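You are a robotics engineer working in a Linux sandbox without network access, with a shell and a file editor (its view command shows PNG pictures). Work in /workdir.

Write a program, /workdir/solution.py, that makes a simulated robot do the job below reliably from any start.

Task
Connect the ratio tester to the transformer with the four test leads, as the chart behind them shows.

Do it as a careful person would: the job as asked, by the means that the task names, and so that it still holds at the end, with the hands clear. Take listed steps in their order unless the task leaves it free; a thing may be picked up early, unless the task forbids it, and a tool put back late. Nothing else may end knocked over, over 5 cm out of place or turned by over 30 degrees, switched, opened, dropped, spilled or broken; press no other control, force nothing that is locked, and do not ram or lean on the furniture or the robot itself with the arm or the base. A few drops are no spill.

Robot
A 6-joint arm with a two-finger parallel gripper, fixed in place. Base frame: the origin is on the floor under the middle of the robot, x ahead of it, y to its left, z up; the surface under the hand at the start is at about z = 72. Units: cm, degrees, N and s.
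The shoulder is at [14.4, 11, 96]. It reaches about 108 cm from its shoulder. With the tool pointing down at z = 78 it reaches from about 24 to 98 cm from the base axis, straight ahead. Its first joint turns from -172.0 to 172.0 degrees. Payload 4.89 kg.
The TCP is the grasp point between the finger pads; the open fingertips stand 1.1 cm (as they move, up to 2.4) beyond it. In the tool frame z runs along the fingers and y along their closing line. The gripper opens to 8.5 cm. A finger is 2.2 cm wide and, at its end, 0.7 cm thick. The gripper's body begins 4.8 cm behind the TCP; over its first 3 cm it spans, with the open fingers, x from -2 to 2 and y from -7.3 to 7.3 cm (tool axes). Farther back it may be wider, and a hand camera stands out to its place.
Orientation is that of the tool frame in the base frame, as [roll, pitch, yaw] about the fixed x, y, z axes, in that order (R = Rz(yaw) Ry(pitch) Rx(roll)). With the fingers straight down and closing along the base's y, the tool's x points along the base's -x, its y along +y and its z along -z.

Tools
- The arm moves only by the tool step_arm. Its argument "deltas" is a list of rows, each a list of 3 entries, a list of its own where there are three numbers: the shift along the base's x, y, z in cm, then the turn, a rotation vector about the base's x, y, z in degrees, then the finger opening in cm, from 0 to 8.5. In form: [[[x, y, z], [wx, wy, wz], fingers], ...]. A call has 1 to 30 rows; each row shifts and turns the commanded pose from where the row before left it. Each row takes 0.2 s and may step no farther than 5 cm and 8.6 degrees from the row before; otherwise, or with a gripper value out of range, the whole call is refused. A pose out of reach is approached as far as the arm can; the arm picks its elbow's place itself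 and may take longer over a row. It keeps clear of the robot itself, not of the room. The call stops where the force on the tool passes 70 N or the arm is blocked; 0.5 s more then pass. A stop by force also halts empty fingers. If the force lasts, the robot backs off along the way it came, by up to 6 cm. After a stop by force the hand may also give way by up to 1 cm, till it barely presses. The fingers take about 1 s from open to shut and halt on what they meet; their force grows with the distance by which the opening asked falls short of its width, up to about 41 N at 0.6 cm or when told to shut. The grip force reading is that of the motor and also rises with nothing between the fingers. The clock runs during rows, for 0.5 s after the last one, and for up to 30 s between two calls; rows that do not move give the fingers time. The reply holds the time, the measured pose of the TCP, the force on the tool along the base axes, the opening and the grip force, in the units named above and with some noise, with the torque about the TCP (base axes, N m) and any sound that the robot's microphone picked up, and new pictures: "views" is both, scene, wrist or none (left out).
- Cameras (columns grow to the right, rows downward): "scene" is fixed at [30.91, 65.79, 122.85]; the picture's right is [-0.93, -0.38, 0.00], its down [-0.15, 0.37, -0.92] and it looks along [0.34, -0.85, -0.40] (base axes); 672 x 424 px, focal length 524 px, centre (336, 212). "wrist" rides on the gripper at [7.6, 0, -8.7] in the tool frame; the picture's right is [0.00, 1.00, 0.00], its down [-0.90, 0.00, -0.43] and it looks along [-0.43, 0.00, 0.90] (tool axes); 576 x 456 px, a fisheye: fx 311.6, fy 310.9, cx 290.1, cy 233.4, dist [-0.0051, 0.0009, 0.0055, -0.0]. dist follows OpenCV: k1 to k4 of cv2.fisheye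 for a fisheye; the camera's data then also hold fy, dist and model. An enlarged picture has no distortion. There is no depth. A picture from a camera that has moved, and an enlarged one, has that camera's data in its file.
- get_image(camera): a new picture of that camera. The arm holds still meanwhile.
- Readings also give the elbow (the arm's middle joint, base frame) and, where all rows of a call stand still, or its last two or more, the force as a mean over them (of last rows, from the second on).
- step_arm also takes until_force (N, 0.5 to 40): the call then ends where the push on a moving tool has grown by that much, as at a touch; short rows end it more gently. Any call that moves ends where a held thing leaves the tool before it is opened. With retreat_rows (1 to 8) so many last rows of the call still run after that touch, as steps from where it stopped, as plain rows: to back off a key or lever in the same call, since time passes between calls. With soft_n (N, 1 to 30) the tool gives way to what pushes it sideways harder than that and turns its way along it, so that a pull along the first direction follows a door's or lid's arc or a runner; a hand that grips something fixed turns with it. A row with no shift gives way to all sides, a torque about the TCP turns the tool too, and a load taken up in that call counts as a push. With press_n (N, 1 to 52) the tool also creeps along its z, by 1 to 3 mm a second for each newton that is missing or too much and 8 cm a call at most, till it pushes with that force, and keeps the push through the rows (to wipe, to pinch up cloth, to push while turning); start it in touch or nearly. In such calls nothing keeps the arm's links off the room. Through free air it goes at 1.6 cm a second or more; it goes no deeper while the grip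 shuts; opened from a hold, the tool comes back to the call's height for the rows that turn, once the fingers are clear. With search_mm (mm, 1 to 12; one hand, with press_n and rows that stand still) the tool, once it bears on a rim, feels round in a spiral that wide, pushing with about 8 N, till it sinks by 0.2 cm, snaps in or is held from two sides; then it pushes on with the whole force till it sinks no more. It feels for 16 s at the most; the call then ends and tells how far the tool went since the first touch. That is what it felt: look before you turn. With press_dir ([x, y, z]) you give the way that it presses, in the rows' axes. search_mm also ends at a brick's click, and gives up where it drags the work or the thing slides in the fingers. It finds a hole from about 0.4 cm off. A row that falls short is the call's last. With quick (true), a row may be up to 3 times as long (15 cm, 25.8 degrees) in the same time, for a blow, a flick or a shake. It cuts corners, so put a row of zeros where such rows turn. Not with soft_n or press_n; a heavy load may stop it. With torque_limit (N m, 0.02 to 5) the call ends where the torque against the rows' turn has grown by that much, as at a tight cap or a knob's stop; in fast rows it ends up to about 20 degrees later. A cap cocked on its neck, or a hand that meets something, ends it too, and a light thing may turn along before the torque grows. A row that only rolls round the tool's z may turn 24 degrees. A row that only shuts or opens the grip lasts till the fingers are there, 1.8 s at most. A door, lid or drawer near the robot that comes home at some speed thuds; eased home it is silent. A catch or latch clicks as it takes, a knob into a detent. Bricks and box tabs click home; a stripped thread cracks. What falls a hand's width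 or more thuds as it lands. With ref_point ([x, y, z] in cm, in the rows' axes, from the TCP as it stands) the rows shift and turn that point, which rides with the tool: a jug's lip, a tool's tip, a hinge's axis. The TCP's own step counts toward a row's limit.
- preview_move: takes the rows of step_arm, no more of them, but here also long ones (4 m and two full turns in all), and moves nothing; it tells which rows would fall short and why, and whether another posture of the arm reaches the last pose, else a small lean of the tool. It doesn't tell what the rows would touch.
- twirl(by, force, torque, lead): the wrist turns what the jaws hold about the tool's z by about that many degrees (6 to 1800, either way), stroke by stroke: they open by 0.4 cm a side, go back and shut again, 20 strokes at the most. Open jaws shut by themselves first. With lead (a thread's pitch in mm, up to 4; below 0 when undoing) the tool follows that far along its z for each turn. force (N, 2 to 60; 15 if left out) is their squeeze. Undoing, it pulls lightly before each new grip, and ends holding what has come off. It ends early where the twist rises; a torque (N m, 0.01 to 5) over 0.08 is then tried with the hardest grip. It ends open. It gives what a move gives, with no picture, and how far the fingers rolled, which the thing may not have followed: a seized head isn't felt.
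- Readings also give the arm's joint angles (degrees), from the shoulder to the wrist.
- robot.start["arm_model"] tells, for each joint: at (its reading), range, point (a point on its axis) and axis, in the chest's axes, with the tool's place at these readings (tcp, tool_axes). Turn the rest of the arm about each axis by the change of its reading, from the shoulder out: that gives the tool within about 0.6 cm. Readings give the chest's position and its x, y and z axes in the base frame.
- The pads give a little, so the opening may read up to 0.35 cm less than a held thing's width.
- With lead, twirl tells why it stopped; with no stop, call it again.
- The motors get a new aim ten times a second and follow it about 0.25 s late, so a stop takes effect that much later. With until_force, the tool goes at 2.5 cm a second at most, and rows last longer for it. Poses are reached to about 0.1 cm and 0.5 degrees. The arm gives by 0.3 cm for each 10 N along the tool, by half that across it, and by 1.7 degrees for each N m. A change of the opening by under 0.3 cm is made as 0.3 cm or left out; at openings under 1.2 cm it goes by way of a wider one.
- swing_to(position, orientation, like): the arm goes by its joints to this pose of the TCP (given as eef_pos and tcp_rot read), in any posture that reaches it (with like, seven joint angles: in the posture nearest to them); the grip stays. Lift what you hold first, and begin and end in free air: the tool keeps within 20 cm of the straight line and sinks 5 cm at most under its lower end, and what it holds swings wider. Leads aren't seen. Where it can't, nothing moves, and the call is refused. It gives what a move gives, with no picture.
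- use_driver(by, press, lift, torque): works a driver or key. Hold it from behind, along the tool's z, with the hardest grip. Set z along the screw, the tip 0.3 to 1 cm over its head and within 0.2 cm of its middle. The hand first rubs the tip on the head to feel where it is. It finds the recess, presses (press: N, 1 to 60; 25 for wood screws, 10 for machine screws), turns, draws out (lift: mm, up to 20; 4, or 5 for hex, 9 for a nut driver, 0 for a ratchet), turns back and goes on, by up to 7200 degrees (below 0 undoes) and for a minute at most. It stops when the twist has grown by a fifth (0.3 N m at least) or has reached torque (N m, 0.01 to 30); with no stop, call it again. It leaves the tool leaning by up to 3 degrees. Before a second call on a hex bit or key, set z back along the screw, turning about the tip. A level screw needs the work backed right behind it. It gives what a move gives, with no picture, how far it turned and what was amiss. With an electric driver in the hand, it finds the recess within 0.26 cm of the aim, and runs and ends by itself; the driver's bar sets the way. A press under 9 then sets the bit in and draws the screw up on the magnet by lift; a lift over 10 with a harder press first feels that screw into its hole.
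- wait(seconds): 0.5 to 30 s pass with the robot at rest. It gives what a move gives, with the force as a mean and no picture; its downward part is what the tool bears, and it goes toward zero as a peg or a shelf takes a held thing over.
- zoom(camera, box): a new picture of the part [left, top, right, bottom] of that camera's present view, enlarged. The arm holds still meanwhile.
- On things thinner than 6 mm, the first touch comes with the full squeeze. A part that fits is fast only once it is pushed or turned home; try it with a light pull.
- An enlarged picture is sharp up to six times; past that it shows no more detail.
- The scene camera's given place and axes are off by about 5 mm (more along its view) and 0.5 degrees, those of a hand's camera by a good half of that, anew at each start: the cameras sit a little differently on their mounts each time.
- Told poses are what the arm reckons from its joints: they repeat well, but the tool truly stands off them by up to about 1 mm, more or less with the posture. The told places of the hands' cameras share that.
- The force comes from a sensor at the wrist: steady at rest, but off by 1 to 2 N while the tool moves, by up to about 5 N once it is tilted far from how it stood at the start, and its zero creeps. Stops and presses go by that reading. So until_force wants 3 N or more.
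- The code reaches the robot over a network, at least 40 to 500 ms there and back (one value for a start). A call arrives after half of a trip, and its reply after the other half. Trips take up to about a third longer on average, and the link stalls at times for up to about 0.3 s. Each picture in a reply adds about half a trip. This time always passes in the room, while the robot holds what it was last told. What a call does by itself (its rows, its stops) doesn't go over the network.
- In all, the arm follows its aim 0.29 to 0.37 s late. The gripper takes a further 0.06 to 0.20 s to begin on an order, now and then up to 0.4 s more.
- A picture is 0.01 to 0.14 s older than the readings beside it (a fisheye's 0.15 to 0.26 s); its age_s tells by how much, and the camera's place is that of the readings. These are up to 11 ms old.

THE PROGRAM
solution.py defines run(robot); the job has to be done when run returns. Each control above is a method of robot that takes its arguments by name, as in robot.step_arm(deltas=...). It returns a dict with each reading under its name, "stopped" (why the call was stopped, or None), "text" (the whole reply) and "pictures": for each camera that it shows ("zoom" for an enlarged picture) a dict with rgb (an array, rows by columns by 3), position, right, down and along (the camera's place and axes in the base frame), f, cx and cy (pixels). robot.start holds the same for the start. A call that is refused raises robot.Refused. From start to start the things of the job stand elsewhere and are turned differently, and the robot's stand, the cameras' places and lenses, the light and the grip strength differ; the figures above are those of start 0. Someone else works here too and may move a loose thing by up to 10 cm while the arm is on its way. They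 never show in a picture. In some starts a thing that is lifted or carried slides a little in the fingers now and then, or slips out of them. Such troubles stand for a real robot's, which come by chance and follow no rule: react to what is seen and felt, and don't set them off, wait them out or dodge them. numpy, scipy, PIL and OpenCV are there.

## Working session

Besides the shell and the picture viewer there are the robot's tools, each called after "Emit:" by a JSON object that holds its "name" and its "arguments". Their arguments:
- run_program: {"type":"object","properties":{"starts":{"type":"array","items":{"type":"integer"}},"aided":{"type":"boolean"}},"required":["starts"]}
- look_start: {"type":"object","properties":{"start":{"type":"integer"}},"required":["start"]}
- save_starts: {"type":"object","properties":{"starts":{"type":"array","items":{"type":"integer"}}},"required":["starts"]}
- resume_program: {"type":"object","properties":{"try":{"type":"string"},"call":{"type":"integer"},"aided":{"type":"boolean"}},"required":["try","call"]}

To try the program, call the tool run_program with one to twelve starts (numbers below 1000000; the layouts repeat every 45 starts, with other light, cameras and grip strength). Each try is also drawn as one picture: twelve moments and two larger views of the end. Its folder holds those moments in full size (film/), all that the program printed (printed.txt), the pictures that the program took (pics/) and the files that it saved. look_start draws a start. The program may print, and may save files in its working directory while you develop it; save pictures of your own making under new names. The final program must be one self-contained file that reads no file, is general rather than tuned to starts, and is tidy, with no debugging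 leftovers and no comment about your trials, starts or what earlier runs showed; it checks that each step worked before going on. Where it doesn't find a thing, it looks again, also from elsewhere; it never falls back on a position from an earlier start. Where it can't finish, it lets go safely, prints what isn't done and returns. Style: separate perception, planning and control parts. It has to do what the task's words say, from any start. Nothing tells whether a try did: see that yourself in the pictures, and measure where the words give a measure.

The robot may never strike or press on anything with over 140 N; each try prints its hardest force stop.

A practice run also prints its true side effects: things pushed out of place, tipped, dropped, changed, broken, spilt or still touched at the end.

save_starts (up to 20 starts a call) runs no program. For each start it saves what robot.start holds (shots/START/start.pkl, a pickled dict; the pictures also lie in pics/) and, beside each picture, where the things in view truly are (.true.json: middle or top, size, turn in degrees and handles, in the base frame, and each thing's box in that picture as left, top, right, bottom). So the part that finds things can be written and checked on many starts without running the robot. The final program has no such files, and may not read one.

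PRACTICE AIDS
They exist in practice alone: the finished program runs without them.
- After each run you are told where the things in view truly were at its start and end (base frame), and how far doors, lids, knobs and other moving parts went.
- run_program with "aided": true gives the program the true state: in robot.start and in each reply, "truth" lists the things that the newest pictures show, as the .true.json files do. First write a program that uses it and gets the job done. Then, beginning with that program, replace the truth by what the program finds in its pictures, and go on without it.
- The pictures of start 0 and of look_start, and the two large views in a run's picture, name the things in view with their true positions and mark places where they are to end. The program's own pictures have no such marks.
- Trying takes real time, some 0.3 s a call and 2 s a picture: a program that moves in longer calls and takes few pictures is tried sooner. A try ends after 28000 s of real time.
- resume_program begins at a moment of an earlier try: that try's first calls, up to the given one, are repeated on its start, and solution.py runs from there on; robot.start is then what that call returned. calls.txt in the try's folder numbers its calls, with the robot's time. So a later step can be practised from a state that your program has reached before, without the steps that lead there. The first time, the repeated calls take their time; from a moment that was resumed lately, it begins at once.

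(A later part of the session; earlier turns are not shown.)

View /workdir/dev/out/a.png

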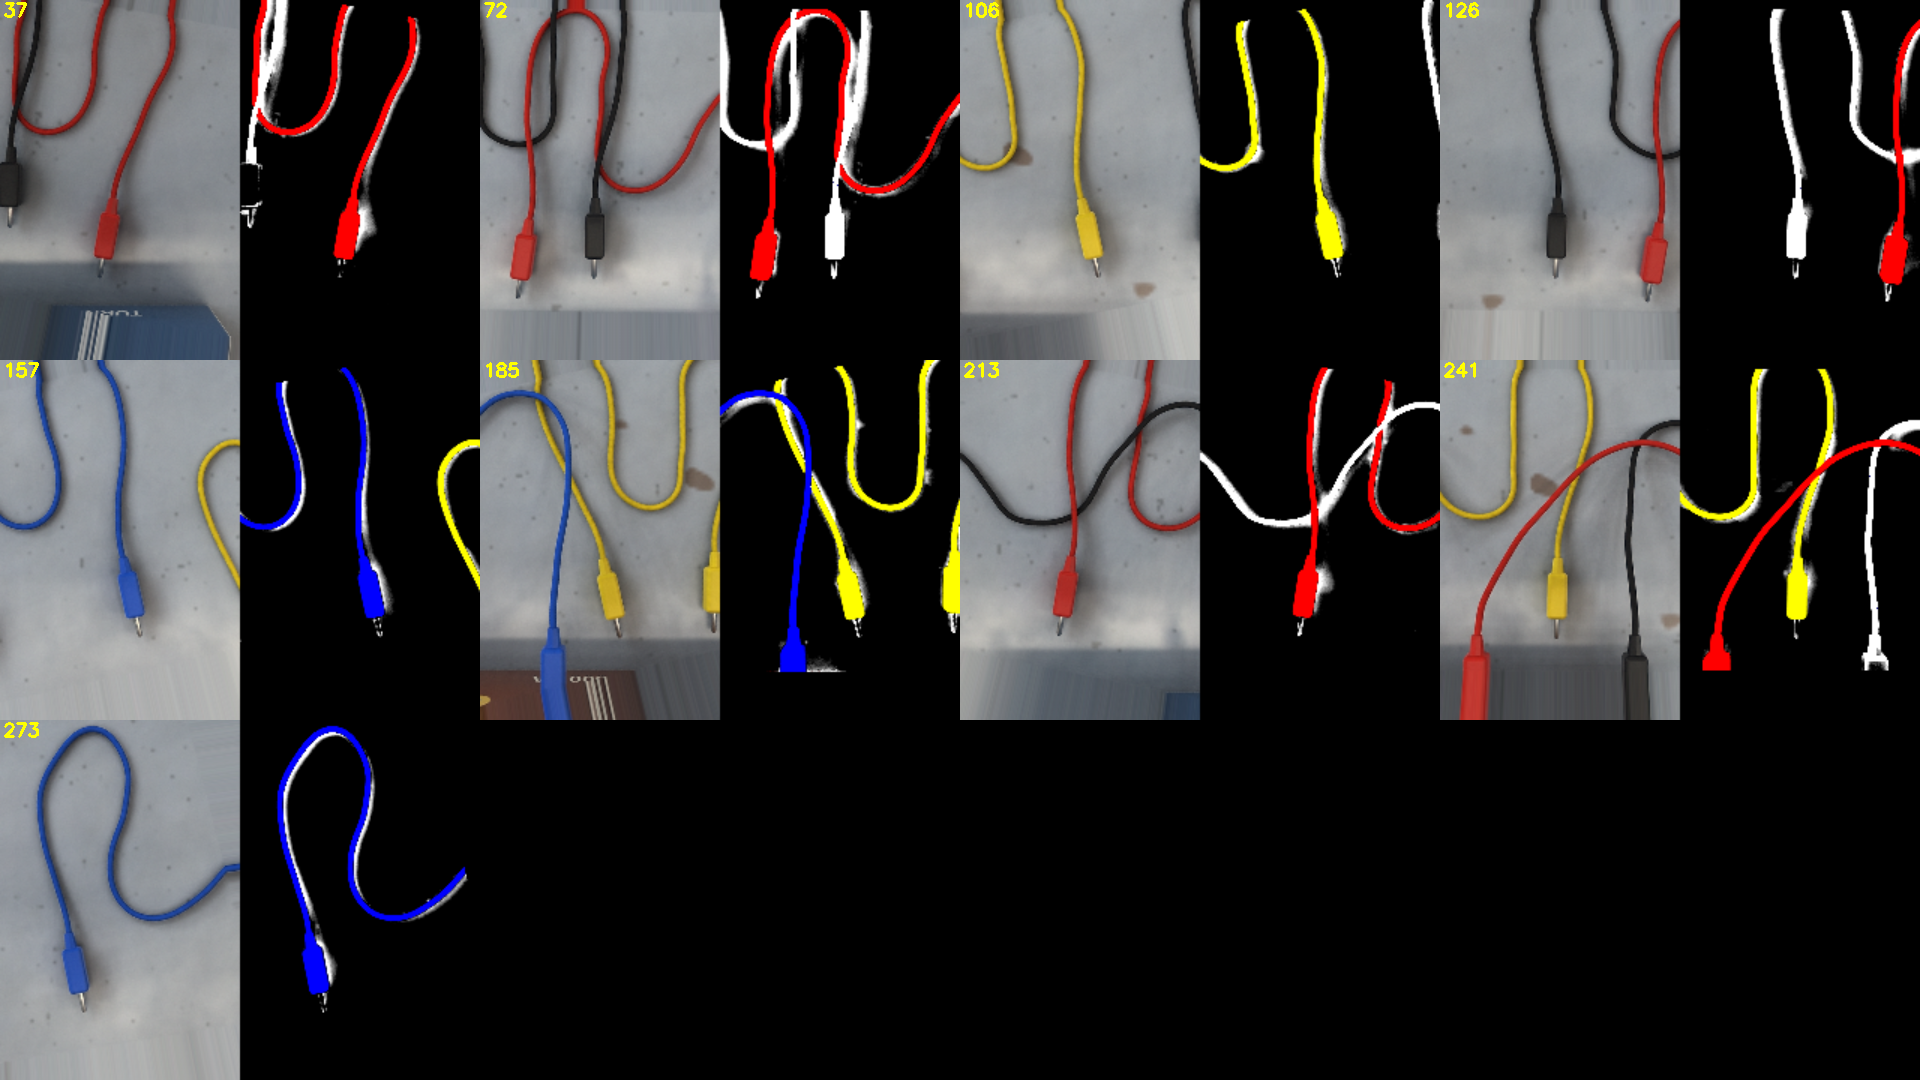

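View /workdir/dev/out/b.png

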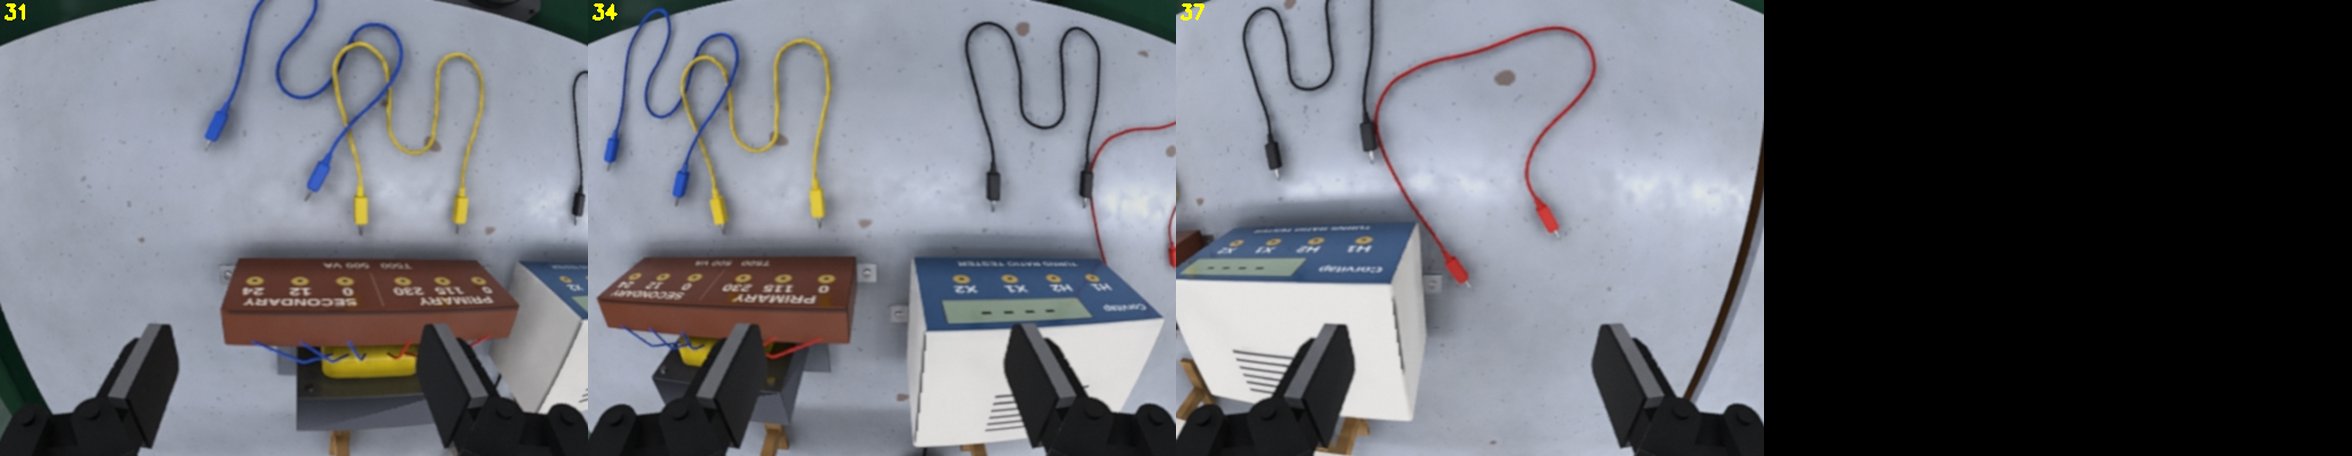

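```bash
cd /workdir && ls runs dev && cat src/a_head.py src/b_sockets.py
```

```text
dev:
build.sh
calib.pkl
cam0.py
devlib.py
e1.py
e2.py
hov.py
lib0.py
mont.py
out
overviews.py
rel.pkl
rel.py
runlib.py
stats.py
t1.py
t2.py
t3.py
t4.py
t5.py
t_calib.py
t_find.py
t_plan.py
t_rings.py
t_shape.py
tile.py
x_aided.py
x_calib.py

runs:
005_start0
006_start0
007_start0
008_start0
009_start0
010_start0
010_start12
010_start16
010_start38
011_start0
011_start1
011_start31
012_start0
012_start1
012_start31
013_start1
013_start15
014_start1
014_start43
"""Connect the ratio tester to the transformer with the four test leads.

Units are cm, degrees and N, in the robot's base frame unless said otherwise.
The file has four parts: geometry, perception, planning and control.
"""
import functools
import itertools
from dataclasses import dataclass

import cv2
import numpy as np
from scipy.optimize import least_squares
from scipy.spatial.transform import Rotation

# The chart: lead colour -> (tester terminal, transformer terminal).
CHART = {
    "red": ("H1", "PRIMARY 230"),
    "black": ("H2", "PRIMARY 0"),
    "yellow": ("X1", "SECONDARY 12"),
    "blue": ("X2", "SECONDARY 0"),
}
# The terminals of each instrument, from left to right as one faces it.
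TERMINALS = {
    "tester": ("H1", "H2", "X1", "X2"),
    "transformer": ("PRIMARY 0", "PRIMARY 115", "PRIMARY 230",
                    "SECONDARY 0", "SECONDARY 12", "SECONDARY 24"),
}

# Depth, width and height of each instrument.
INSTRUMENT_SIZE = {"tester": (18.0, 24.0, 13.7), "transformer": (18.0, 28.2, 10.5)}

BENCH_Z = 72.0
SOCKET_HEIGHT = 5.5          # over the bench; a first guess, triangulated afterwards
DISC_RADIUS = 0.83           # the brass-coloured disc round a socket

# A plug's frame: origin in the middle of its body, x toward the pin, z up.
PLUG_HALF_LENGTH = 1.5
PLUG_HALF_WIDTH = 0.65
SLEEVE_END = -2.5
PIN_TIP = 2.9
PIN_LENGTH = 1.4
CABLE_RADIUS = 0.2

CAMERA_IN_HAND = np.array([7.7, 0.0, -8.7])
CAMERA_LEAN = 25.4           # between the camera's axis and the fingers

UP = np.array([0.0, 0.0, 1.0])


# ======================================================================
# Geometry
# ======================================================================

def unit(v):
    v = np.asarray(v, float)
    return v / (np.linalg.norm(v, axis=-1, keepdims=True) + 1e-12)


def turn(yaw=0.0, pitch=0.0, roll=0.0):
    return Rotation.from_euler("xyz", [roll, pitch, yaw], degrees=True).as_matrix()


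def wrap(angle):
    return (angle + 180.0) % 360.0 - 180.0


def hand_axes(yaw, tilt):
    """Fingers pointing down and leaning by tilt toward yaw; the camera trails behind."""
    return turn(yaw, -tilt) @ np.diag([-1.0, 1.0, -1.0])


@dataclass
class Pose:
    """A frame: its origin and its axes as the columns of a matrix."""
    origin: np.ndarray
    axes: np.ndarray

    def place(self, points):
        return np.asarray(points, float) @ self.axes.T + self.origin

    def local(self, points):
        return (np.asarray(points, float) - self.origin) @ self.axes

    def __matmul__(self, other):
        return Pose(self.place(other.origin), self.axes @ other.axes)

    def inverse(self):
        return Pose(-self.origin @ self.axes, self.axes.T)

    def shifted(self, by):
        return Pose(self.origin + by, self.axes)

    @property
    def yaw(self):
        return float(np.degrees(np.arctan2(self.axes[1, 0], self.axes[0, 0])))


@dataclass
class Box:
    """A solid block between the corners low and high of a frame."""
    frame: Pose
    low: tuple
    high: tuple

    def distance(self, points):
        q = self.frame.local(points)
        return np.linalg.norm(np.maximum(np.maximum(self.low - q, q - self.high), 0.0), axis=-1)

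    def hides(self, points, eye):
        start = self.frame.local(eye)
        way = self.frame.local(points) - start + 1e-9
        first, second = (self.low - start) / way, (self.high - start) / way
        enters, leaves = np.minimum(first, second).max(-1), np.maximum(first, second).min(-1)
        return (enters < leaves) & (enters < 1.0) & (leaves > 0.0)


class View:
    """A picture with its camera model.

    mount is how the camera sits off its told pose (a shift and a rotation vector
    in its own axes), gains take out its colour cast; hand and opening are the
    TCP's pose and the fingers' opening at the time.
    """

    def __init__(self, picture, mount=(0.0,) * 6, gains=(1.0,) * 3, hand=None, opening=8.5):
        self.picture, self.hand, self.opening = picture, hand, opening
        self.rgb = (np.asarray(picture["rgb"])[..., :3] * np.asarray(gains)).astype(np.float32)
        u, _, vt = np.linalg.svd([picture["right"], picture["down"], picture["along"]])
        self.axes = Rotation.from_rotvec(mount[3:]).as_matrix() @ u @ vt
        self.eye = np.asarray(picture["position"], float) + np.asarray(mount[:3]) @ u @ vt
        self.focal = np.array([picture["f"], picture.get("fy", picture["f"])])
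        self.centre = np.array([picture["cx"], picture["cy"]]) - 0.5
        self.fisheye = picture["dist"] if picture.get("model") == "fisheye" else None

    def _stretch(self, angle):
        return 1.0 + sum(k * angle ** (2 * i + 2) for i, k in enumerate(self.fisheye))

    def project(self, points):
        q = (np.asarray(points, float) - self.eye) @ self.axes.T
        if self.fisheye is None:
            flat = q[..., :2] / np.maximum(q[..., 2:], 1e-3)
        else:
            radius = np.linalg.norm(q[..., :2], axis=-1, keepdims=True) + 1e-9
            angle = np.minimum(np.arctan2(radius, q[..., 2:]), 1.5)
            flat = q[..., :2] / radius * angle * self._stretch(angle)
        return flat * self.focal + self.centre

    def rays(self, pixels):
        flat = (np.asarray(pixels, float) - self.centre) / self.focal
        if self.fisheye is None:
            q = np.concatenate([flat, np.ones_like(flat[..., :1])], -1)
        else:
            bent = np.linalg.norm(flat, axis=-1, keepdims=True) + 1e-9
            angle = bent
            for _ in range(5):
                angle = bent / self._stretch(angle)
            q = np.concatenate([flat / bent * np.sin(angle), np.cos(angle)], -1)
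        return unit(q) @ self.axes

    def scale(self, point):
        """Pixels for each cm at a point."""
        return self.focal[0] / np.linalg.norm(point - self.eye)

    def on_plane(self, pixels, point, normal):
        rays = self.rays(pixels)
        return self.eye + rays * ((point - self.eye) @ normal / (rays @ normal))[..., None]

    def shows(self, pixels, margin=2):
        height, width = self.rgb.shape[:2]
        inside = ((pixels >= margin) & (pixels <= (width - 1 - margin, height - 1 - margin))).all(-1)
        if self.fisheye is not None:
            inside &= np.linalg.norm((pixels - self.centre) / self.focal, axis=-1) < 1.0
        return inside


def sample(image, pixels):
    """Bilinear samples of an image at an array (rows, columns, 2) of pixels."""
    pixels = np.asarray(pixels, np.float32)
    return cv2.remap(image, pixels[..., 0], pixels[..., 1], cv2.INTER_LINEAR,
                     borderMode=cv2.BORDER_REPLICATE)


# ======================================================================
# Perception: camera and instruments
# ======================================================================

@dataclass
class Panel:
    """An instrument's front. Its frame lies amid its sockets, x pointing into it."""
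    name: str
    frame: Pose
    sockets: dict

    @property
    def box(self):
        depth, width, height = INSTRUMENT_SIZE[self.name]
        return Box(self.frame, (0.0, -width / 2, -SOCKET_HEIGHT), (depth, width / 2, height - SOCKET_HEIGHT))


def colour_gains(view):
    """Channel gains that make the bench, the main pale surface in view, neutral."""
    pixels = view.rgb[: view.rgb.shape[0] * 3 // 5].reshape(-1, 3)
    high, low = pixels.max(1), pixels.min(1)
    pale = pixels[(low > 0.6 * high) & (low > 70) & (high < 245)]
    if len(pale) < 500:
        return np.ones(3)
    tone = np.median(pale, axis=0)
    return tone.mean() / tone


def match_disc(view, guess, axes, reach, extent=1.15):
    """The socket nearest to guess in the panel plane through it: (point, match quality).

    Only the part of the disc within extent of the hole is compared.
    """
    step = 0.03 if view.fisheye is None else 0.06

    def grid(half):
        line = np.arange(-round(half / step), round(half / step) + 1) * step
        return np.meshgrid(line, line)

    across, up = grid(extent + reach)
    pixels = view.project(guess + across[..., None] * axes[:, 1] + up[..., None] * axes[:, 2])
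    if not view.shows(pixels).all():
        return guess, 0.0
    patch = sample(view.rgb, pixels) @ np.float32([0.4, 0.6, 0.0])
    radius = np.hypot(*grid(extent))
    model = np.interp(radius, [0.2, 0.28, DISC_RADIUS - 0.04, DISC_RADIUS + 0.04], [0.0, 1.0, 1.0, 0.25])
    blur = 0.8 * np.linalg.norm(guess - view.eye) / view.focal[0] / step
    model = cv2.GaussianBlur(model.astype(np.float32), (0, 0), max(blur, 0.5))
    quality = np.nan_to_num(cv2.matchTemplate(patch, model, cv2.TM_CCOEFF_NORMED,
                                              mask=(radius <= extent).astype(np.float32)))
    row, column = np.unravel_index(quality.argmax(), quality.shape)
    if min(row, column) == 0 or max(row, column) == len(quality) - 1:
        return guess, 0.0

    def peak(index, before, at, after):
        return (index + 0.5 * (after - before) / (2 * at - before - after + 1e-9)
                - len(quality) // 2) * step

    offset = (peak(column, *quality[row, column - 1:column + 2]) * axes[:, 1]
              + peak(row, *quality[row - 1:row + 2, column]) * axes[:, 2])
    return guess + offset, float(quality[row, column])


def find_discs(view):
    """Sockets in a picture as (instrument, point), taking their height as known."""
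    yellow = view.rgb @ np.float32([0.3, 0.7, -1.0])
    spots = cv2.GaussianBlur(yellow, (0, 0), 3.0) - cv2.GaussianBlur(yellow, (0, 0), 10.0)
    rows, columns = np.nonzero((spots == cv2.dilate(spots, np.ones((9, 9)))) & (spots > 8))
    angles = np.linspace(0, 2 * np.pi, 24, endpoint=False)
    circle = np.c_[np.zeros(24), np.cos(angles), np.sin(angles)]
    discs = []
    for pixel in np.c_[columns, rows]:
        if view.rays(pixel)[2] > -0.15 or view.rays(pixel)[0] < 0.2:
            continue
        guess = view.on_plane(pixel, UP * (BENCH_Z + SOCKET_HEIGHT), UP)
        point, quality = match_disc(view, guess, np.eye(3), 0.7)
        if quality < 0.7:
            continue
        disc, around = sample(view.rgb, view.project([point + 0.55 * circle, point + 1.4 * circle]))
        red, green, blue = np.median(disc, axis=0)
        if min(red, green) < 1.25 * blue or green < 0.7 * red:
            continue
        red, green, blue = around.T
        if np.mean(blue > 1.1 * red) > 0.6:
            name = "tester"
        elif np.mean((red > 1.25 * blue) & (red > 1.25 * green)) > 0.6:
            name = "transformer"
        else:
            continue
        point = view.on_plane(view.project(point), UP * (BENCH_Z + SOCKET_HEIGHT), UP)
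        if all(np.linalg.norm(point - other) > 1.5 for _, other in discs):
            discs.append((name, point))
    return discs


def rough_sockets(views):
    """For each instrument, the sockets seen in any of the pictures, from left to right."""
    groups = {name: [] for name in TERMINALS}
    for view in views:
        for name, point in find_discs(view):
            group = next((g for g in groups[name] if np.linalg.norm(g[0] - point) < 2.2), None)
            if group is None:
                groups[name].append([point])
            else:
                group.append(point)
    return {name: sorted((np.mean(g, axis=0) for g in found), key=lambda p: -p[1])
            for name, found in groups.items()}


def triangulate_sockets(views, rough):
    """Solves for the sockets' places and the hand camera's mount together.

    Returns the mount and, for each instrument, the sockets that several views agree on.
    """
    guesses = [(name, point) for name, points in rough.items() for point in points]
    sightings = []
    for view, (index, (_, guess)) in itertools.product(views, enumerate(guesses)):
        if np.linalg.norm(guess - view.eye) < 36:
            point, quality = match_disc(view, guess, np.eye(3), 0.9)
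            if quality > 0.8:
                sightings.append((index, view.eye, view.axes, unit(point - view.eye) @ view.axes.T))
    if len(sightings) < 20:
        return np.zeros(6), {name: [] for name in rough}
    which, eyes, axes, rays = (np.array(column) for column in zip(*sightings))
    start = np.array([point for _, point in guesses])

    def misses(x):
        seen = np.einsum("nij,nj->ni", axes, x[6:].reshape(-1, 3)[which] - eyes) - x[:3]
        seen = Rotation.from_rotvec(x[3:6]).apply(seen)
        return seen - rays * np.linalg.norm(seen, axis=1, keepdims=True)

    def residuals(x):
        return np.r_[misses(x).ravel(), 0.02 * x[:3], x[3:6], 1e-3 * (x[6:] - start.ravel())]

    solution = least_squares(residuals, np.r_[np.zeros(6), start.ravel()], loss="cauchy", f_scale=0.05).x
    agreeing = np.bincount(which, np.linalg.norm(misses(solution), axis=1) < 0.08, len(guesses))
    sockets = {name: [] for name in rough}
    for (name, _), point, count in zip(guesses, solution[6:].reshape(-1, 3), agreeing):
        if (count >= 3 and abs(point[2] - BENCH_Z - SOCKET_HEIGHT) < 0.8
                and all(np.linalg.norm(point - other) > 1.5 for other in sockets[name])):
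            sockets[name].append(point)
    return solution[:6], sockets


def make_panel(name, points):
    """The instrument's panel, or None unless the points are its full, straight row of sockets."""
    if len(points) != len(TERMINALS[name]):
        return None
    points = np.array(sorted(points, key=lambda p: -p[1]))
    slope = np.polyfit(points[:, 1], points[:, 0], 1)[0]
    frame = Pose(points.mean(0), turn(-np.degrees(np.arctan(slope))))
    if np.abs(frame.local(points)[:, [0, 2]]).max() > 0.3:
        return None
    return Panel(name, frame, {label: Pose(point, frame.axes) for label, point in zip(TERMINALS[name], points)})
```

```bash
cd /workdir && cat src/c_plugs.py
```

```text
# ======================================================================
# Perception: plugs and cables
# ======================================================================

def _bevelled_box(half, bevel):
    ways = unit([way for way in itertools.product((0, 1), repeat=3) if any(way)])
    corner = np.asarray(half) - bevel + bevel * ways
    return np.vstack([corner * signs for signs in itertools.product((-1, 1), repeat=3)])


def _cone(*rings):
    angles = np.linspace(0, 2 * np.pi, 8, endpoint=False)
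    return np.vstack([np.c_[np.full(8, x), r * np.cos(angles), r * np.sin(angles)] for x, r in rings])


# The convex parts of a plug, as points in its frame.
PLUG_PARTS = {
    "body": _bevelled_box((PLUG_HALF_LENGTH, PLUG_HALF_WIDTH, PLUG_HALF_WIDTH), 0.245),
    "sleeve": _cone((-PLUG_HALF_LENGTH, 0.41), (SLEEVE_END, 0.305)),
    "cable": _cone((SLEEVE_END, CABLE_RADIUS), (SLEEVE_END - 1.5, 0.25)),
}
# Weights of red, green and blue that make each lead stand out from a grey ground.
CONTRAST = {"red": (1, -1, 0), "yellow": (0, 1, -1), "blue": (-1, 0, 1), "black": (-0.3, -0.5, -0.2)}


def plug_outline(view, plug):
    """Points of the plug's frame that lie on its outline, and the outline's normals in the picture."""
    scale = view.scale(plug.origin)
    corners = {name: np.float32(view.project(plug.place(points))) for name, points in PLUG_PARTS.items()}
    hulls = {name: cv2.convexHull(pixels, returnPoints=False).ravel() for name, pixels in corners.items()}
    points, normals = [], []
    for name in ("body", "sleeve"):
        loop = np.r_[hulls[name], hulls[name][0]]
        lengths = np.r_[0, np.cumsum(np.linalg.norm(np.diff(corners[name][loop], axis=0), axis=1))]
        for length in np.arange(0, lengths[-1], 0.04 * scale):
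            edge = np.searchsorted(lengths, length, "right") - 1
            share = (length - lengths[edge]) / (lengths[edge + 1] - lengths[edge])
            blend, ends = np.array([1 - share, share]), loop[edge:edge + 2]
            pixel = tuple((blend @ corners[name][ends]).tolist())
            if all(cv2.pointPolygonTest(corners[other][hulls[other]], pixel, True) < -0.03 * scale
                   for other in hulls if other != name):
                along = unit(corners[name][ends[1]] - corners[name][ends[0]])
                points.append(blend @ PLUG_PARTS[name][ends])
                normals.append((along[1], -along[0]))
    return np.array(points), np.array(normals)


def visible_outline(view, plug):
    """The part of the outline that is in the picture and does not border on a finger."""
    points, normals = plug_outline(view, plug)
    outside = view.project(plug.place(points)) + 0.15 * view.scale(plug.origin) * normals
    usable = view.shows(outside)
    for side in (-1, 1):
        across = (side * view.opening / 2, side * (view.opening / 2 + 1.0))
        finger = view.hand.place(list(itertools.product((-1.2, 1.2), across, (-3.0, 2.5))))
        hull = cv2.convexHull(np.float32(view.project(finger)))
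        usable &= [cv2.pointPolygonTest(hull, tuple(pixel), False) < 0 for pixel in outside.tolist()]
    return points[usable], normals[usable]


def hues(rgb):
    """How red, yellow and blue the colours are, and their brightness."""
    red, green, blue = np.moveaxis(rgb, -1, 0)
    value = rgb.max(-1) + 15
    return {"red": (red - np.maximum(green, blue)) / value,
            "yellow": (np.minimum(red, green) - blue) / value,
            "blue": (blue - np.maximum(red, green)) / value}, value


def plug_colours(view, plug):
    """The colour that each of some spots on the plug's top has; None where it is no lead's."""
    spots = list(itertools.product(np.linspace(-1.3, 1.0, 8), (-0.3, 0.0, 0.3), (0.5,)))
    tints, value = hues(sample(view.rgb, view.project(plug.place([spots])))[0])
    dark = value < 0.68 * (np.percentile(view.rgb.max(-1), 90) + 15)
    return [next((colour for colour in tints if tints[colour][spot] > 0.25), "black" if dark[spot] else None)
            for spot in range(len(spots))]


def moved(pose, change):
    """The pose after a shift and a turn (yaw, pitch, roll) in its own frame."""
    return pose @ Pose(np.asarray(change[:3], float), turn(*change[3:]))


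def fit_plug(view, colour, guess, slack, reaches=(0.3, 0.15, 0.08, 0.05)):
    """Fits the plug's outline to the edges in a picture: (pose, share of the outline that was found).

    slack is how far the pose may differ from guess: along its x, y, z and in yaw, pitch, roll.
    """
    scale, slack = view.scale(guess.origin), np.asarray(slack)
    contrast = cv2.GaussianBlur(view.rgb @ np.float32(CONTRAST[colour]), (0, 0), max(0.7, 0.012 * scale))
    steps = np.linspace(-1, 1, 41)
    change, found = np.zeros(6), 0.0
    for reach in reaches:
        plug = moved(guess, change * slack)
        points, normals = visible_outline(view, plug)
        if len(points) < 20:
            return guess, 0.0
        pixels, offsets = view.project(plug.place(points)), steps * max(reach * scale, 2.0)
        drops = -np.gradient(sample(contrast, pixels[:, None] + offsets[:, None] * normals[:, None]), offsets, axis=1)
        best = (drops * (1 - 0.5 * steps ** 2)).argmax(1)
        drops = drops[np.arange(len(best)), best]
        weights = np.clip(drops / max(0.5 * np.percentile(drops, 75), 2.0), 0, 1)
        edges = pixels + offsets[best, None] * normals

        def misses(x):
            return ((view.project(moved(guess, x * slack).place(points)) - edges) * normals).sum(1) / scale

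        def residuals(x):
            miss, tolerance = misses(x), 0.25 * reach
            return np.r_[weights * np.sign(miss) * np.sqrt(np.log1p((miss / tolerance) ** 2)) * tolerance / 0.03, x]

        change = least_squares(residuals, change, max_nfev=12).x
        found = np.mean((np.abs(misses(change)) < 0.03 + 0.7 / scale) & (weights > 0.5))
    plug = moved(guess, change * slack)
    colours = plug_colours(view, plug)
    return plug, float(found) if colours.count(colour) > 0.35 * len(colours) else 0.0


def fit_held_plug(view, colour, held):
    """The plug's pose in the hand, or None; held is where it was last known to sit."""
    slack = (0.5, 0.3, 0.5, 0.5, 10, 0.5)
    guess = view.hand @ held
    plug, found = fit_plug(view, colour, guess, slack)
    if found < 0.85:
        slides = itertools.product((0, -0.6, 0.6), (0, -0.5, 0.5), (0, -20, 20))
        plug, found = max((fit_plug(view, colour, moved(guess, (x, 0, z, 0, pitch, 0)), slack)
                           for x, z, pitch in slides), key=lambda fit: fit[1])
    dbg('    held fit', found, (view.hand.inverse() @ plug).origin, float(np.degrees(np.arcsin((view.hand.inverse() @ plug).axes[2, 0]))), 'err', terr(colour, plug))  # dev
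    return view.hand.inverse() @ plug if found > 0.6 else None


def plug_gap(view, colour, socket):
    """How far the plug in a socket stands off its seat, or None if no such plug is seen there."""
    seat = PIN_LENGTH - PIN_TIP
    plug, found = max((fit_plug(view, colour, moved(socket, (seat - gap, 0, 0)), (0.5, 0.2, 0.05, 2, 2, 3))
                       for gap in (0.0, 0.5, 1.0)), key=lambda fit: fit[1])
    dbg('    gap fit', colour, found, seat - socket.local(plug.origin)[0])  # dev
    return seat - socket.local(plug.origin)[0] if found > 0.5 else None


class BenchMap:
    """A picture redrawn from straight above, as the strength (0 to 1) of each lead's colour."""
    STEP = 0.1

    def __init__(self, view, frame, half_size, obstacles):
        self.frame, self.corner = frame, -np.asarray(half_size, float)
        xs, ys = (np.arange(-half, half, self.STEP) for half in half_size)
        points = frame.place(np.stack(np.meshgrid(xs, ys, [0.0], indexing="ij"), -1)[:, :, 0])
        pixels = view.project(points)
        inner = view.opening / 2 - 0.5
        hand = [Box(view.hand, (-2.3, inner, -9.0), (2.3, 8.0, 2.6)),
                Box(view.hand, (-2.3, -8.0, -9.0), (2.3, -inner, 2.6)),
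                Box(view.hand, (-4.5, -8.0, -9.0), (2.5, 8.0, -4.0))]
        self.visible = view.shows(pixels)
        for box in hand + list(obstacles):
            self.visible &= ~box.hides(points, view.eye)

        tints, value = hues(sample(view.rgb, pixels))
        broad = cv2.getStructuringElement(cv2.MORPH_ELLIPSE, (29, 29))
        strengths = {colour: (cv2.morphologyEx(np.maximum(tint, 0), cv2.MORPH_TOPHAT, broad) - 0.17) / 0.22
                     for colour, tint in tints.items()}
        grey = np.clip((0.25 - np.max(list(tints.values()), axis=0)) / 0.1, 0, 1)
        strengths["black"] = grey * (0.72 - value / cv2.morphologyEx(value, cv2.MORPH_CLOSE, broad)) / 0.17
        self.leads = {colour: np.float32(np.clip(strength, 0, 1) * self.visible)
                      for colour, strength in strengths.items()}

    def cells(self, points):
        """Points as (column, row) of the map."""
        return ((self.frame.local(points)[..., :2] - self.corner) / self.STEP)[..., ::-1]

    def strength(self, colour, points):
        return sample(self.leads[colour], self.cells(points).reshape(1, -1, 2)).reshape(np.shape(points)[:-1])


def _plug_pattern(heading):
    """Weights that sum to 1 over a map of a plug with this heading, with nothing of its colour round it."""
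    line = np.arange(-35, 36) * BenchMap.STEP
    x, y, _ = np.moveaxis(np.stack(np.meshgrid(line, line, [0.0], indexing="ij"), -1)[:, :, 0] @ turn(heading), -1, 0)
    y = np.abs(y)
    body = (np.abs(x) < PLUG_HALF_LENGTH) & (y < PLUG_HALF_WIDTH)
    tail = (x < -PLUG_HALF_LENGTH) & (x > -3.3) & (y < 0.25)
    beside = (y < 1.6) & (y > np.where(x < -1.9, 0.65, 1.05)) & (x > -3.0) & (x < 1.9)
    ahead = (y < 1.0) & (x > 1.9) & (x < 3.0)
    return np.float32(0.75 * body / body.sum() + 0.25 * tail / tail.sum()
                      - 0.6 * beside / beside.sum() - 0.5 * ahead / ahead.sum())


PLUG_PATTERNS = {heading: _plug_pattern(heading) for heading in range(-180, 180, 10)}


@dataclass(eq=False)
class Plug:
    """A plug lying on the bench; score tells how clearly it was seen."""
    colour: str
    pose: Pose
    score: float


def find_plugs(view, bench, colour):
    """What may be plugs of this colour on a map of the view, the clearest first."""
    strength = np.pad(bench.leads[colour], 50)
    blobs = cv2.GaussianBlur(strength, (0, 0), 5.0)
    plugs = []
    for row, column in np.argwhere((blobs == cv2.dilate(blobs, np.ones((15, 15)))) & (blobs > 0.4))[:60]:
        patch = strength[row - 47:row + 48, column - 47:column + 48]
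        matches = np.array([cv2.matchTemplate(patch, pattern, cv2.TM_CCORR) for pattern in PLUG_PATTERNS.values()])
        index, down, right = np.unravel_index(matches.argmax(), matches.shape)
        if matches.max() < 0.35:
            continue
        spot = bench.corner + (np.array([row + down, column + right]) - 62) * bench.STEP
        guess = bench.frame @ Pose(np.r_[spot, 0.0], turn(list(PLUG_PATTERNS)[index]))
        pose, found = fit_plug(view, colour, guess, (0.5, 0.4, 0.03, 12, 1, 1))
        plugs.append(Plug(colour, pose, (matches.max() + found) / 2))
    return distinct(plugs)


def distinct(plugs):
    """The plugs, the clearest first, without second sightings of the same one."""
    kept = []
    for plug in sorted(plugs, key=lambda p: -p.score):
        if all(other.colour != plug.colour or np.linalg.norm(other.pose.origin - plug.pose.origin) > 1.4
               for other in kept):
            kept.append(plug)
    return kept


def trace_cable(bench, plug):
    """Frames along a plug's cable, every half cm from its sleeve on, with x toward the plug."""
    here, frames = moved(plug.pose, (SLEEVE_END, 0, 0)), []
    bends = np.arange(-30, 31, 5)
    ahead = np.outer(np.linspace(0.3, 1.8, 6), (-1, 0, 0))
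    lost = 0
    while len(frames) < 32 and lost < 4:
        turned = [moved(here, (0, 0, 0, bend, 0, 0)) for bend in bends]
        strength = np.array([bench.strength(plug.colour, frame.place(ahead)).mean() for frame in turned])
        best = np.argmax(strength - 0.1 * (bends / 30) ** 2)
        here = moved(turned[best], (-0.5, 0, 0))
        across = np.outer(np.linspace(-0.4, 0.4, 9), (0, 1, 0))
        profile = bench.strength(plug.colour, here.place(across))
        here = moved(here, profile @ across / (profile.sum() + 0.5))
        lost = lost + 1 if profile.sum() < 1.5 else 0
        frames.append(None if lost else here)
    return frames


def clutter(bench, colour, frame, along, half_width, own_half_width):
    """The area in cm2 that other leads, or other parts of this one, cover round a frame's x axis."""
    xs, ys = np.arange(*along, bench.STEP), np.arange(-half_width, half_width, bench.STEP)
    spots = np.stack(np.meshgrid(xs, ys, [0.0], indexing="ij"), -1)[:, :, 0]
    beside = np.abs(spots[..., 1]) > own_half_width
    covered = np.max([bench.strength(other, frame.place(spots)) * (beside if other in (colour, "black") else 1)
                      for other in CHART], axis=0)
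    return float((covered > 0.6).sum()) * bench.STEP ** 2
```

```bash
cd /workdir && cat src/d_plan.py src/e_arm.py
```

```text
# ======================================================================
# Planning
# ======================================================================

GRASP_TILT = 20.0            # leans the hand's body away from the panel that the plug goes into
GRASP_OPENING = 2.3
FINGER_REACH = 2.35          # fingertips beyond the TCP when nearly shut
FINGER_HALF_WIDTH = 1.1
DEEPEST_PULL = 18.0          # a plug pulled farther from the panels could take its lead over the bench's edge
SHELTER = 5.5                # this near a panel, a loose plug is clear of the cables that leave it


def _loft(*sections):
    """Points on a solid with rectangular sections (z, least x, most x, half width in y)."""
    sections, points = np.array(sections), []
    for z in np.r_[sections[:, 0], np.arange(sections[0, 0], sections[-1, 0], 0.7)]:
        least, most, half = (np.interp(z, sections[:, 0], column) for column in sections.T[1:])
        for share in np.linspace(0, 1, 12):
            x, y = least + share * (most - least), half * (2 * share - 1)
            points += [(x, -half, z), (x, half, z), (least, y, z), (most, y, z)]
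    return points


# The nearly shut hand in the tool frame: fingers with their links, palm, connector and camera.
HAND_SURFACE = np.vstack([
    _loft((-9.5, -2.0, 2.0, 6.5), (-5.5, -2.0, 2.0, 7.0), (-1.5, -1.5, 1.5, 3.3),
          (FINGER_REACH, -FINGER_HALF_WIDTH, FINGER_HALF_WIDTH, 1.9)),
    [turn(angle) @ (4.0, 0.0, z) for angle in range(0, 360, 15) for z in np.arange(-18.3, -9.0)],
    _loft((-12.2, -5.7, -3.0, 2.2), (-8.2, -5.7, -3.0, 2.2)),
    _loft((-12.5, 4.0, 10.0, 2.2), (-8.0, 6.5, 10.0, 2.2)),
])


def clearance(hand, boxes):
    points = hand.place(HAND_SURFACE)
    return min(box.distance(points).min() for box in boxes)


class Site:
    """The instruments on their bench, and which sockets have their plug."""

    def __init__(self, panels):
        self.instruments = [panel.box for panel in panels]
        self.panels = panels
        self.sockets = {label: socket for panel in panels for label, socket in panel.sockets.items()}
        places = np.array([socket.origin for socket in self.sockets.values()])
        self.front = places[:, 0].min()
        self.left, self.right = places[:, 1].max(), places[:, 1].min()
        self.bench = places[:, 2].mean() - SOCKET_HEIGHT
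        self.plug_z = self.bench + PLUG_HALF_WIDTH
        self.clear_z = self.bench + max(size[2] for size in INSTRUMENT_SIZE.values()) + FINGER_REACH + 2.0
        self.plugged = set()

    @property
    def obstacles(self):
        length = PIN_TIP - PIN_LENGTH - SLEEVE_END
        return self.instruments + [Box(self.sockets[label], (-length, -0.8, -0.8), (0.0, 0.8, 0.8))
                                   for label in self.plugged]

    def open_sockets(self, colour):
        return [label for label in CHART[colour] if label not in self.plugged]


def viewpoint(target, yaw, elevation, distance):
    """The hand's pose at which its camera looks straight at a point."""
    axes = hand_axes(yaw, 90 - CAMERA_LEAN - elevation)
    return Pose(target - distance * turn(yaw, elevation)[:, 0] - axes @ CAMERA_IN_HAND, axes)


def overhead(x, y, z, yaw=0.0, tilt=0.0):
    """The hand's pose at height z that has its camera over a spot."""
    axes = hand_axes(yaw, tilt)
    return Pose(np.r_[np.array([x, y]) - (axes @ CAMERA_IN_HAND)[:2], z], axes)


def search_stations(site):
    """Hand poses from which to look for loose plugs: the usual ones, and further ones."""
    middle, z = (site.left + site.right) / 2, site.clear_z + 9
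    usual = [(-16, middle + 3), (-12, site.left + 10), (-16, site.right + 4)]
    further = [(-16, site.left - 8), (-5, site.left + 20), (-10, site.right - 14),
               (-22, site.left + 4), (-22, middle - 8), (-7, middle + 4)]
    return [[overhead(site.front + x, y, z) for x, y in spots] for spots in (usual, further)]


def cover_risk(site, start, end, plug):
    """The chance that a loose plug ends up under a cable whose end goes from y = start to a socket at y = end."""
    x, y, _ = plug.pose.origin
    if abs(y - end) < 3.0:
        return 1.0
    if min(start, end) - 1.5 < y < max(start, end) + 1.5:
        return 0.3 if x > site.front - SHELTER - 1.5 else 1.0
    return 0.0


def next_connection(site, plugs, postponed):
    """The plug and socket to do next, in an order that lays few cables over plugs still loose."""

    def cost(plug, label, others):
        start, end = plug.pose.origin[1], site.sockets[label].origin[1]
        total = 0.01 * abs(end - start) + sum(cover_risk(site, start, end, other) for other in others)
        for mate in (other.pose.origin[1] for other in others if other.colour == plug.colour):
            total += 0.05 * max(abs(mate - end) - 22, 0) + 1.5 * (min(start, end) < mate < max(start, end))
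        return total

    def options(loose, taken):
        for plug in (plug for plug in plugs if plug in loose):
            for label in site.open_sockets(plug.colour):
                if label not in taken:
                    rest = loose - {plug}
                    yield cost(plug, label, rest) + least_cost(rest, taken | {label}), plug, label

    @functools.lru_cache(maxsize=None)
    def least_cost(loose, taken):
        return min((option[0] for option in options(loose, taken)), default=0.0)

    return min(options(frozenset(plugs), frozenset()), key=lambda o: o[0] + 10 * (o[1] in postponed))[1:]


def plugs_in_the_way(site, plugs, plug, label):
    start, end = plug.pose.origin[1], site.sockets[label].origin[1]
    return [other for other in plugs if other is not plug and cover_risk(site, start, end, other) >= 1.0]


def parking_spot(site, colour, start, others):
    """A plug pose near a panel and near y = start, between the lanes that the cables will take."""
    lanes = [site.sockets[label].origin[1] for other, labels in CHART.items() for label in labels
             if other != colour or label in site.plugged]

    def cost(y):
        spot = np.array([site.front - SHELTER, y, site.plug_z])
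        total = 0.1 * abs(y - start) + sum(2 * max(4.2 - abs(y - lane), 0) for lane in lanes)
        for other in others:
            total += 2 * max(4.5 - np.linalg.norm((other.pose.origin - spot) * (0.4, 1, 0)), 0)
            total += 2 * (min(start, y) < other.pose.origin[1] < max(start, y))
        return total

    y = min(np.arange(site.right - 10, site.left + 10, 0.25), key=cost)
    return Pose(np.array([site.front - SHELTER, y, site.plug_z]), np.eye(3))


def grasp_at(site, spot, tilt, gap):
    """The hand's pose with the middle of its fingertips over a frame, and their lowest edge gap over the bench."""
    axes = hand_axes(spot.yaw, tilt)
    height = site.bench + gap - (axes @ (FINGER_HALF_WIDTH, 0, FINGER_REACH))[2]
    return Pose(np.r_[(spot.origin - FINGER_REACH * axes[:, 2])[:2], height], axes)


def body_grasp(site, plug):
    return grasp_at(site, moved(plug, (-0.15, 0, 0)), GRASP_TILT, 0.15)


def cable_grasp(site, bench, plug):
    """Where to take a plug's cable and where to pull it so that the plug comes free, or None."""
    choices = []
    for index, frame in enumerate(trace_cable(bench, plug)):
        if frame is None or index < 4:
            continue
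        hand = grasp_at(site, Pose(frame.origin, turn(wrap(2 * frame.yaw) / 2)), 3.0, 0.0)
        if clearance(hand, site.obstacles) < 0.8:
            continue
        pull = (frame.origin - plug.pose.origin) * (1, 1, 0)
        pull[0] = min(pull[0], site.front - SHELTER - plug.pose.origin[0])
        end = hand.shifted(pull + 1.5 * UP)
        if clearance(end, site.obstacles) > 0.8 and plug.pose.origin[0] + pull[0] > site.front - DEEPEST_PULL:
            near = clutter(bench, plug.colour, frame, (-1.6, 1.6), 1.3, 0.55)
            around = clutter(bench, plug.colour, frame, (-3.5, 2.0), 2.0, 1.0)
            choices.append((5 * near + around + 0.03 * index, hand, end))
    return min(choices, key=lambda choice: choice[0])[1:] if choices else None


def pin_at(socket, held, depth):
    """The hand's pose that has the held plug's pin this deep in a socket."""
    return moved(socket, (depth - PIN_TIP, 0, 0)) @ held.inverse()


def can_insert(site, socket, held):
    """Whether the plug sits firmly enough in the hand, and so that the hand stays clear of the panel."""
    tilt = np.degrees(np.arcsin(held.axes[2, 0]))
    return (6 < tilt < 34 and held.origin[2] < FINGER_REACH + 0.4 and abs(held.origin[0]) < 1.2
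            and clearance(pin_at(socket, held, PIN_LENGTH), site.instruments) > 0.15)


def carry_path(site, start, end):
    """Hand poses from start to end: up, back from the instruments, across, and down."""
    z = site.bench + SOCKET_HEIGHT + 5.5
    back = site.front - 7.0 - 3.0 * abs(start.axes[0, 1])
    x = min(start.origin[0], back)
    return [Pose(np.r_[start.origin[:2], z], start.axes), Pose(np.array([x, start.origin[1], z]), start.axes),
            Pose(np.array([min(end.origin[0], back), end.origin[1], z]), end.axes),
            Pose(np.r_[end.origin[:2], z - 1.0], end.axes), end]


# ======================================================================
# Control: the arm and its hand camera
# ======================================================================

class Arm:
    """Moves in terms of poses, and pictures as calibrated views."""

    def __init__(self, robot):
        self.robot = robot
        self.reading = robot.start
        self.opening = float(np.clip(robot.start["width"], 0.0, 8.5))
        self.mount, self.gains = np.zeros(6), np.ones(3)
        self.lens = self.view(robot.start["pictures"]["wrist"])
        self.sounds = ""

    @property
    def pose(self):
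        return Pose(np.array(self.reading["eef_pos"], float), turn(*self.reading["tcp_rot"][::-1]))

    @property
    def force(self):
        return np.array(self.reading["contact_force"], float)

    @property
    def width(self):
        return self.reading["width"]

    def _note(self, reply):
        if "eef_pos" in reply:
            self.reading = reply
        self.sounds += str(reply.get("heard") or "")
        return reply

    def _run(self, rows, **options):
        """Runs rows of step_arm; returns why they stopped, or None."""
        for first in range(0, len(rows), 30):
            stopped = self._note(self.robot.step_arm(deltas=rows[first:first + 30], **options))["stopped"]
            if stopped:
                return stopped
        return None

    def move(self, *poses, step=4.0, opening=None, **options):
        if opening is not None:
            self.opening = opening
        rows, here = [], self.pose
        for pose in poses:
            shift = pose.origin - here.origin
            spin = Rotation.from_matrix(pose.axes @ here.axes.T).as_rotvec(degrees=True)
            count = int(np.ceil(max(np.linalg.norm(shift) / step, np.linalg.norm(spin) / 7.0) - 1e-6))
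            rows += [[(shift / max(count, 1)).tolist(), (spin / max(count, 1)).tolist(), self.opening]] * count
            here = pose
        return self._run(rows, **options)

    def shift(self, by, **options):
        return self.move(self.pose.shifted(np.asarray(by, float)), **options)

    def stand(self, count=1, **options):
        return self._run([[[0.0] * 3, [0.0] * 3, self.opening]] * count, **options)

    def grip(self, opening):
        self.opening = opening
        self.stand()

    def view(self, picture):
        return View(picture, self.mount, self.gains, self.pose, self.width)

    def look(self):
        self._note(self.robot.wait(seconds=0.5))
        return self.view(self._note(self.robot.get_image(camera="wrist"))["pictures"]["wrist"])

    def look_closely(self, points):
        """An enlarged picture of the given points."""
        self._note(self.robot.wait(seconds=0.5))
        pixels = self.lens.project(self.lens.hand.place(self.pose.local(points)))
        height, width = self.lens.rgb.shape[:2]
        half = min(max(np.ptp(pixels, axis=0).max() / 2, 48), height / 2 - 1)
        middle = np.clip((pixels.min(0) + pixels.max(0)) / 2, half, (width - half, height - half))
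        box = [int(round(v)) for v in (*(middle - half), *(middle + half))]
        return self.view(self._note(self.robot.zoom(camera="wrist", box=box))["pictures"]["zoom"])
```

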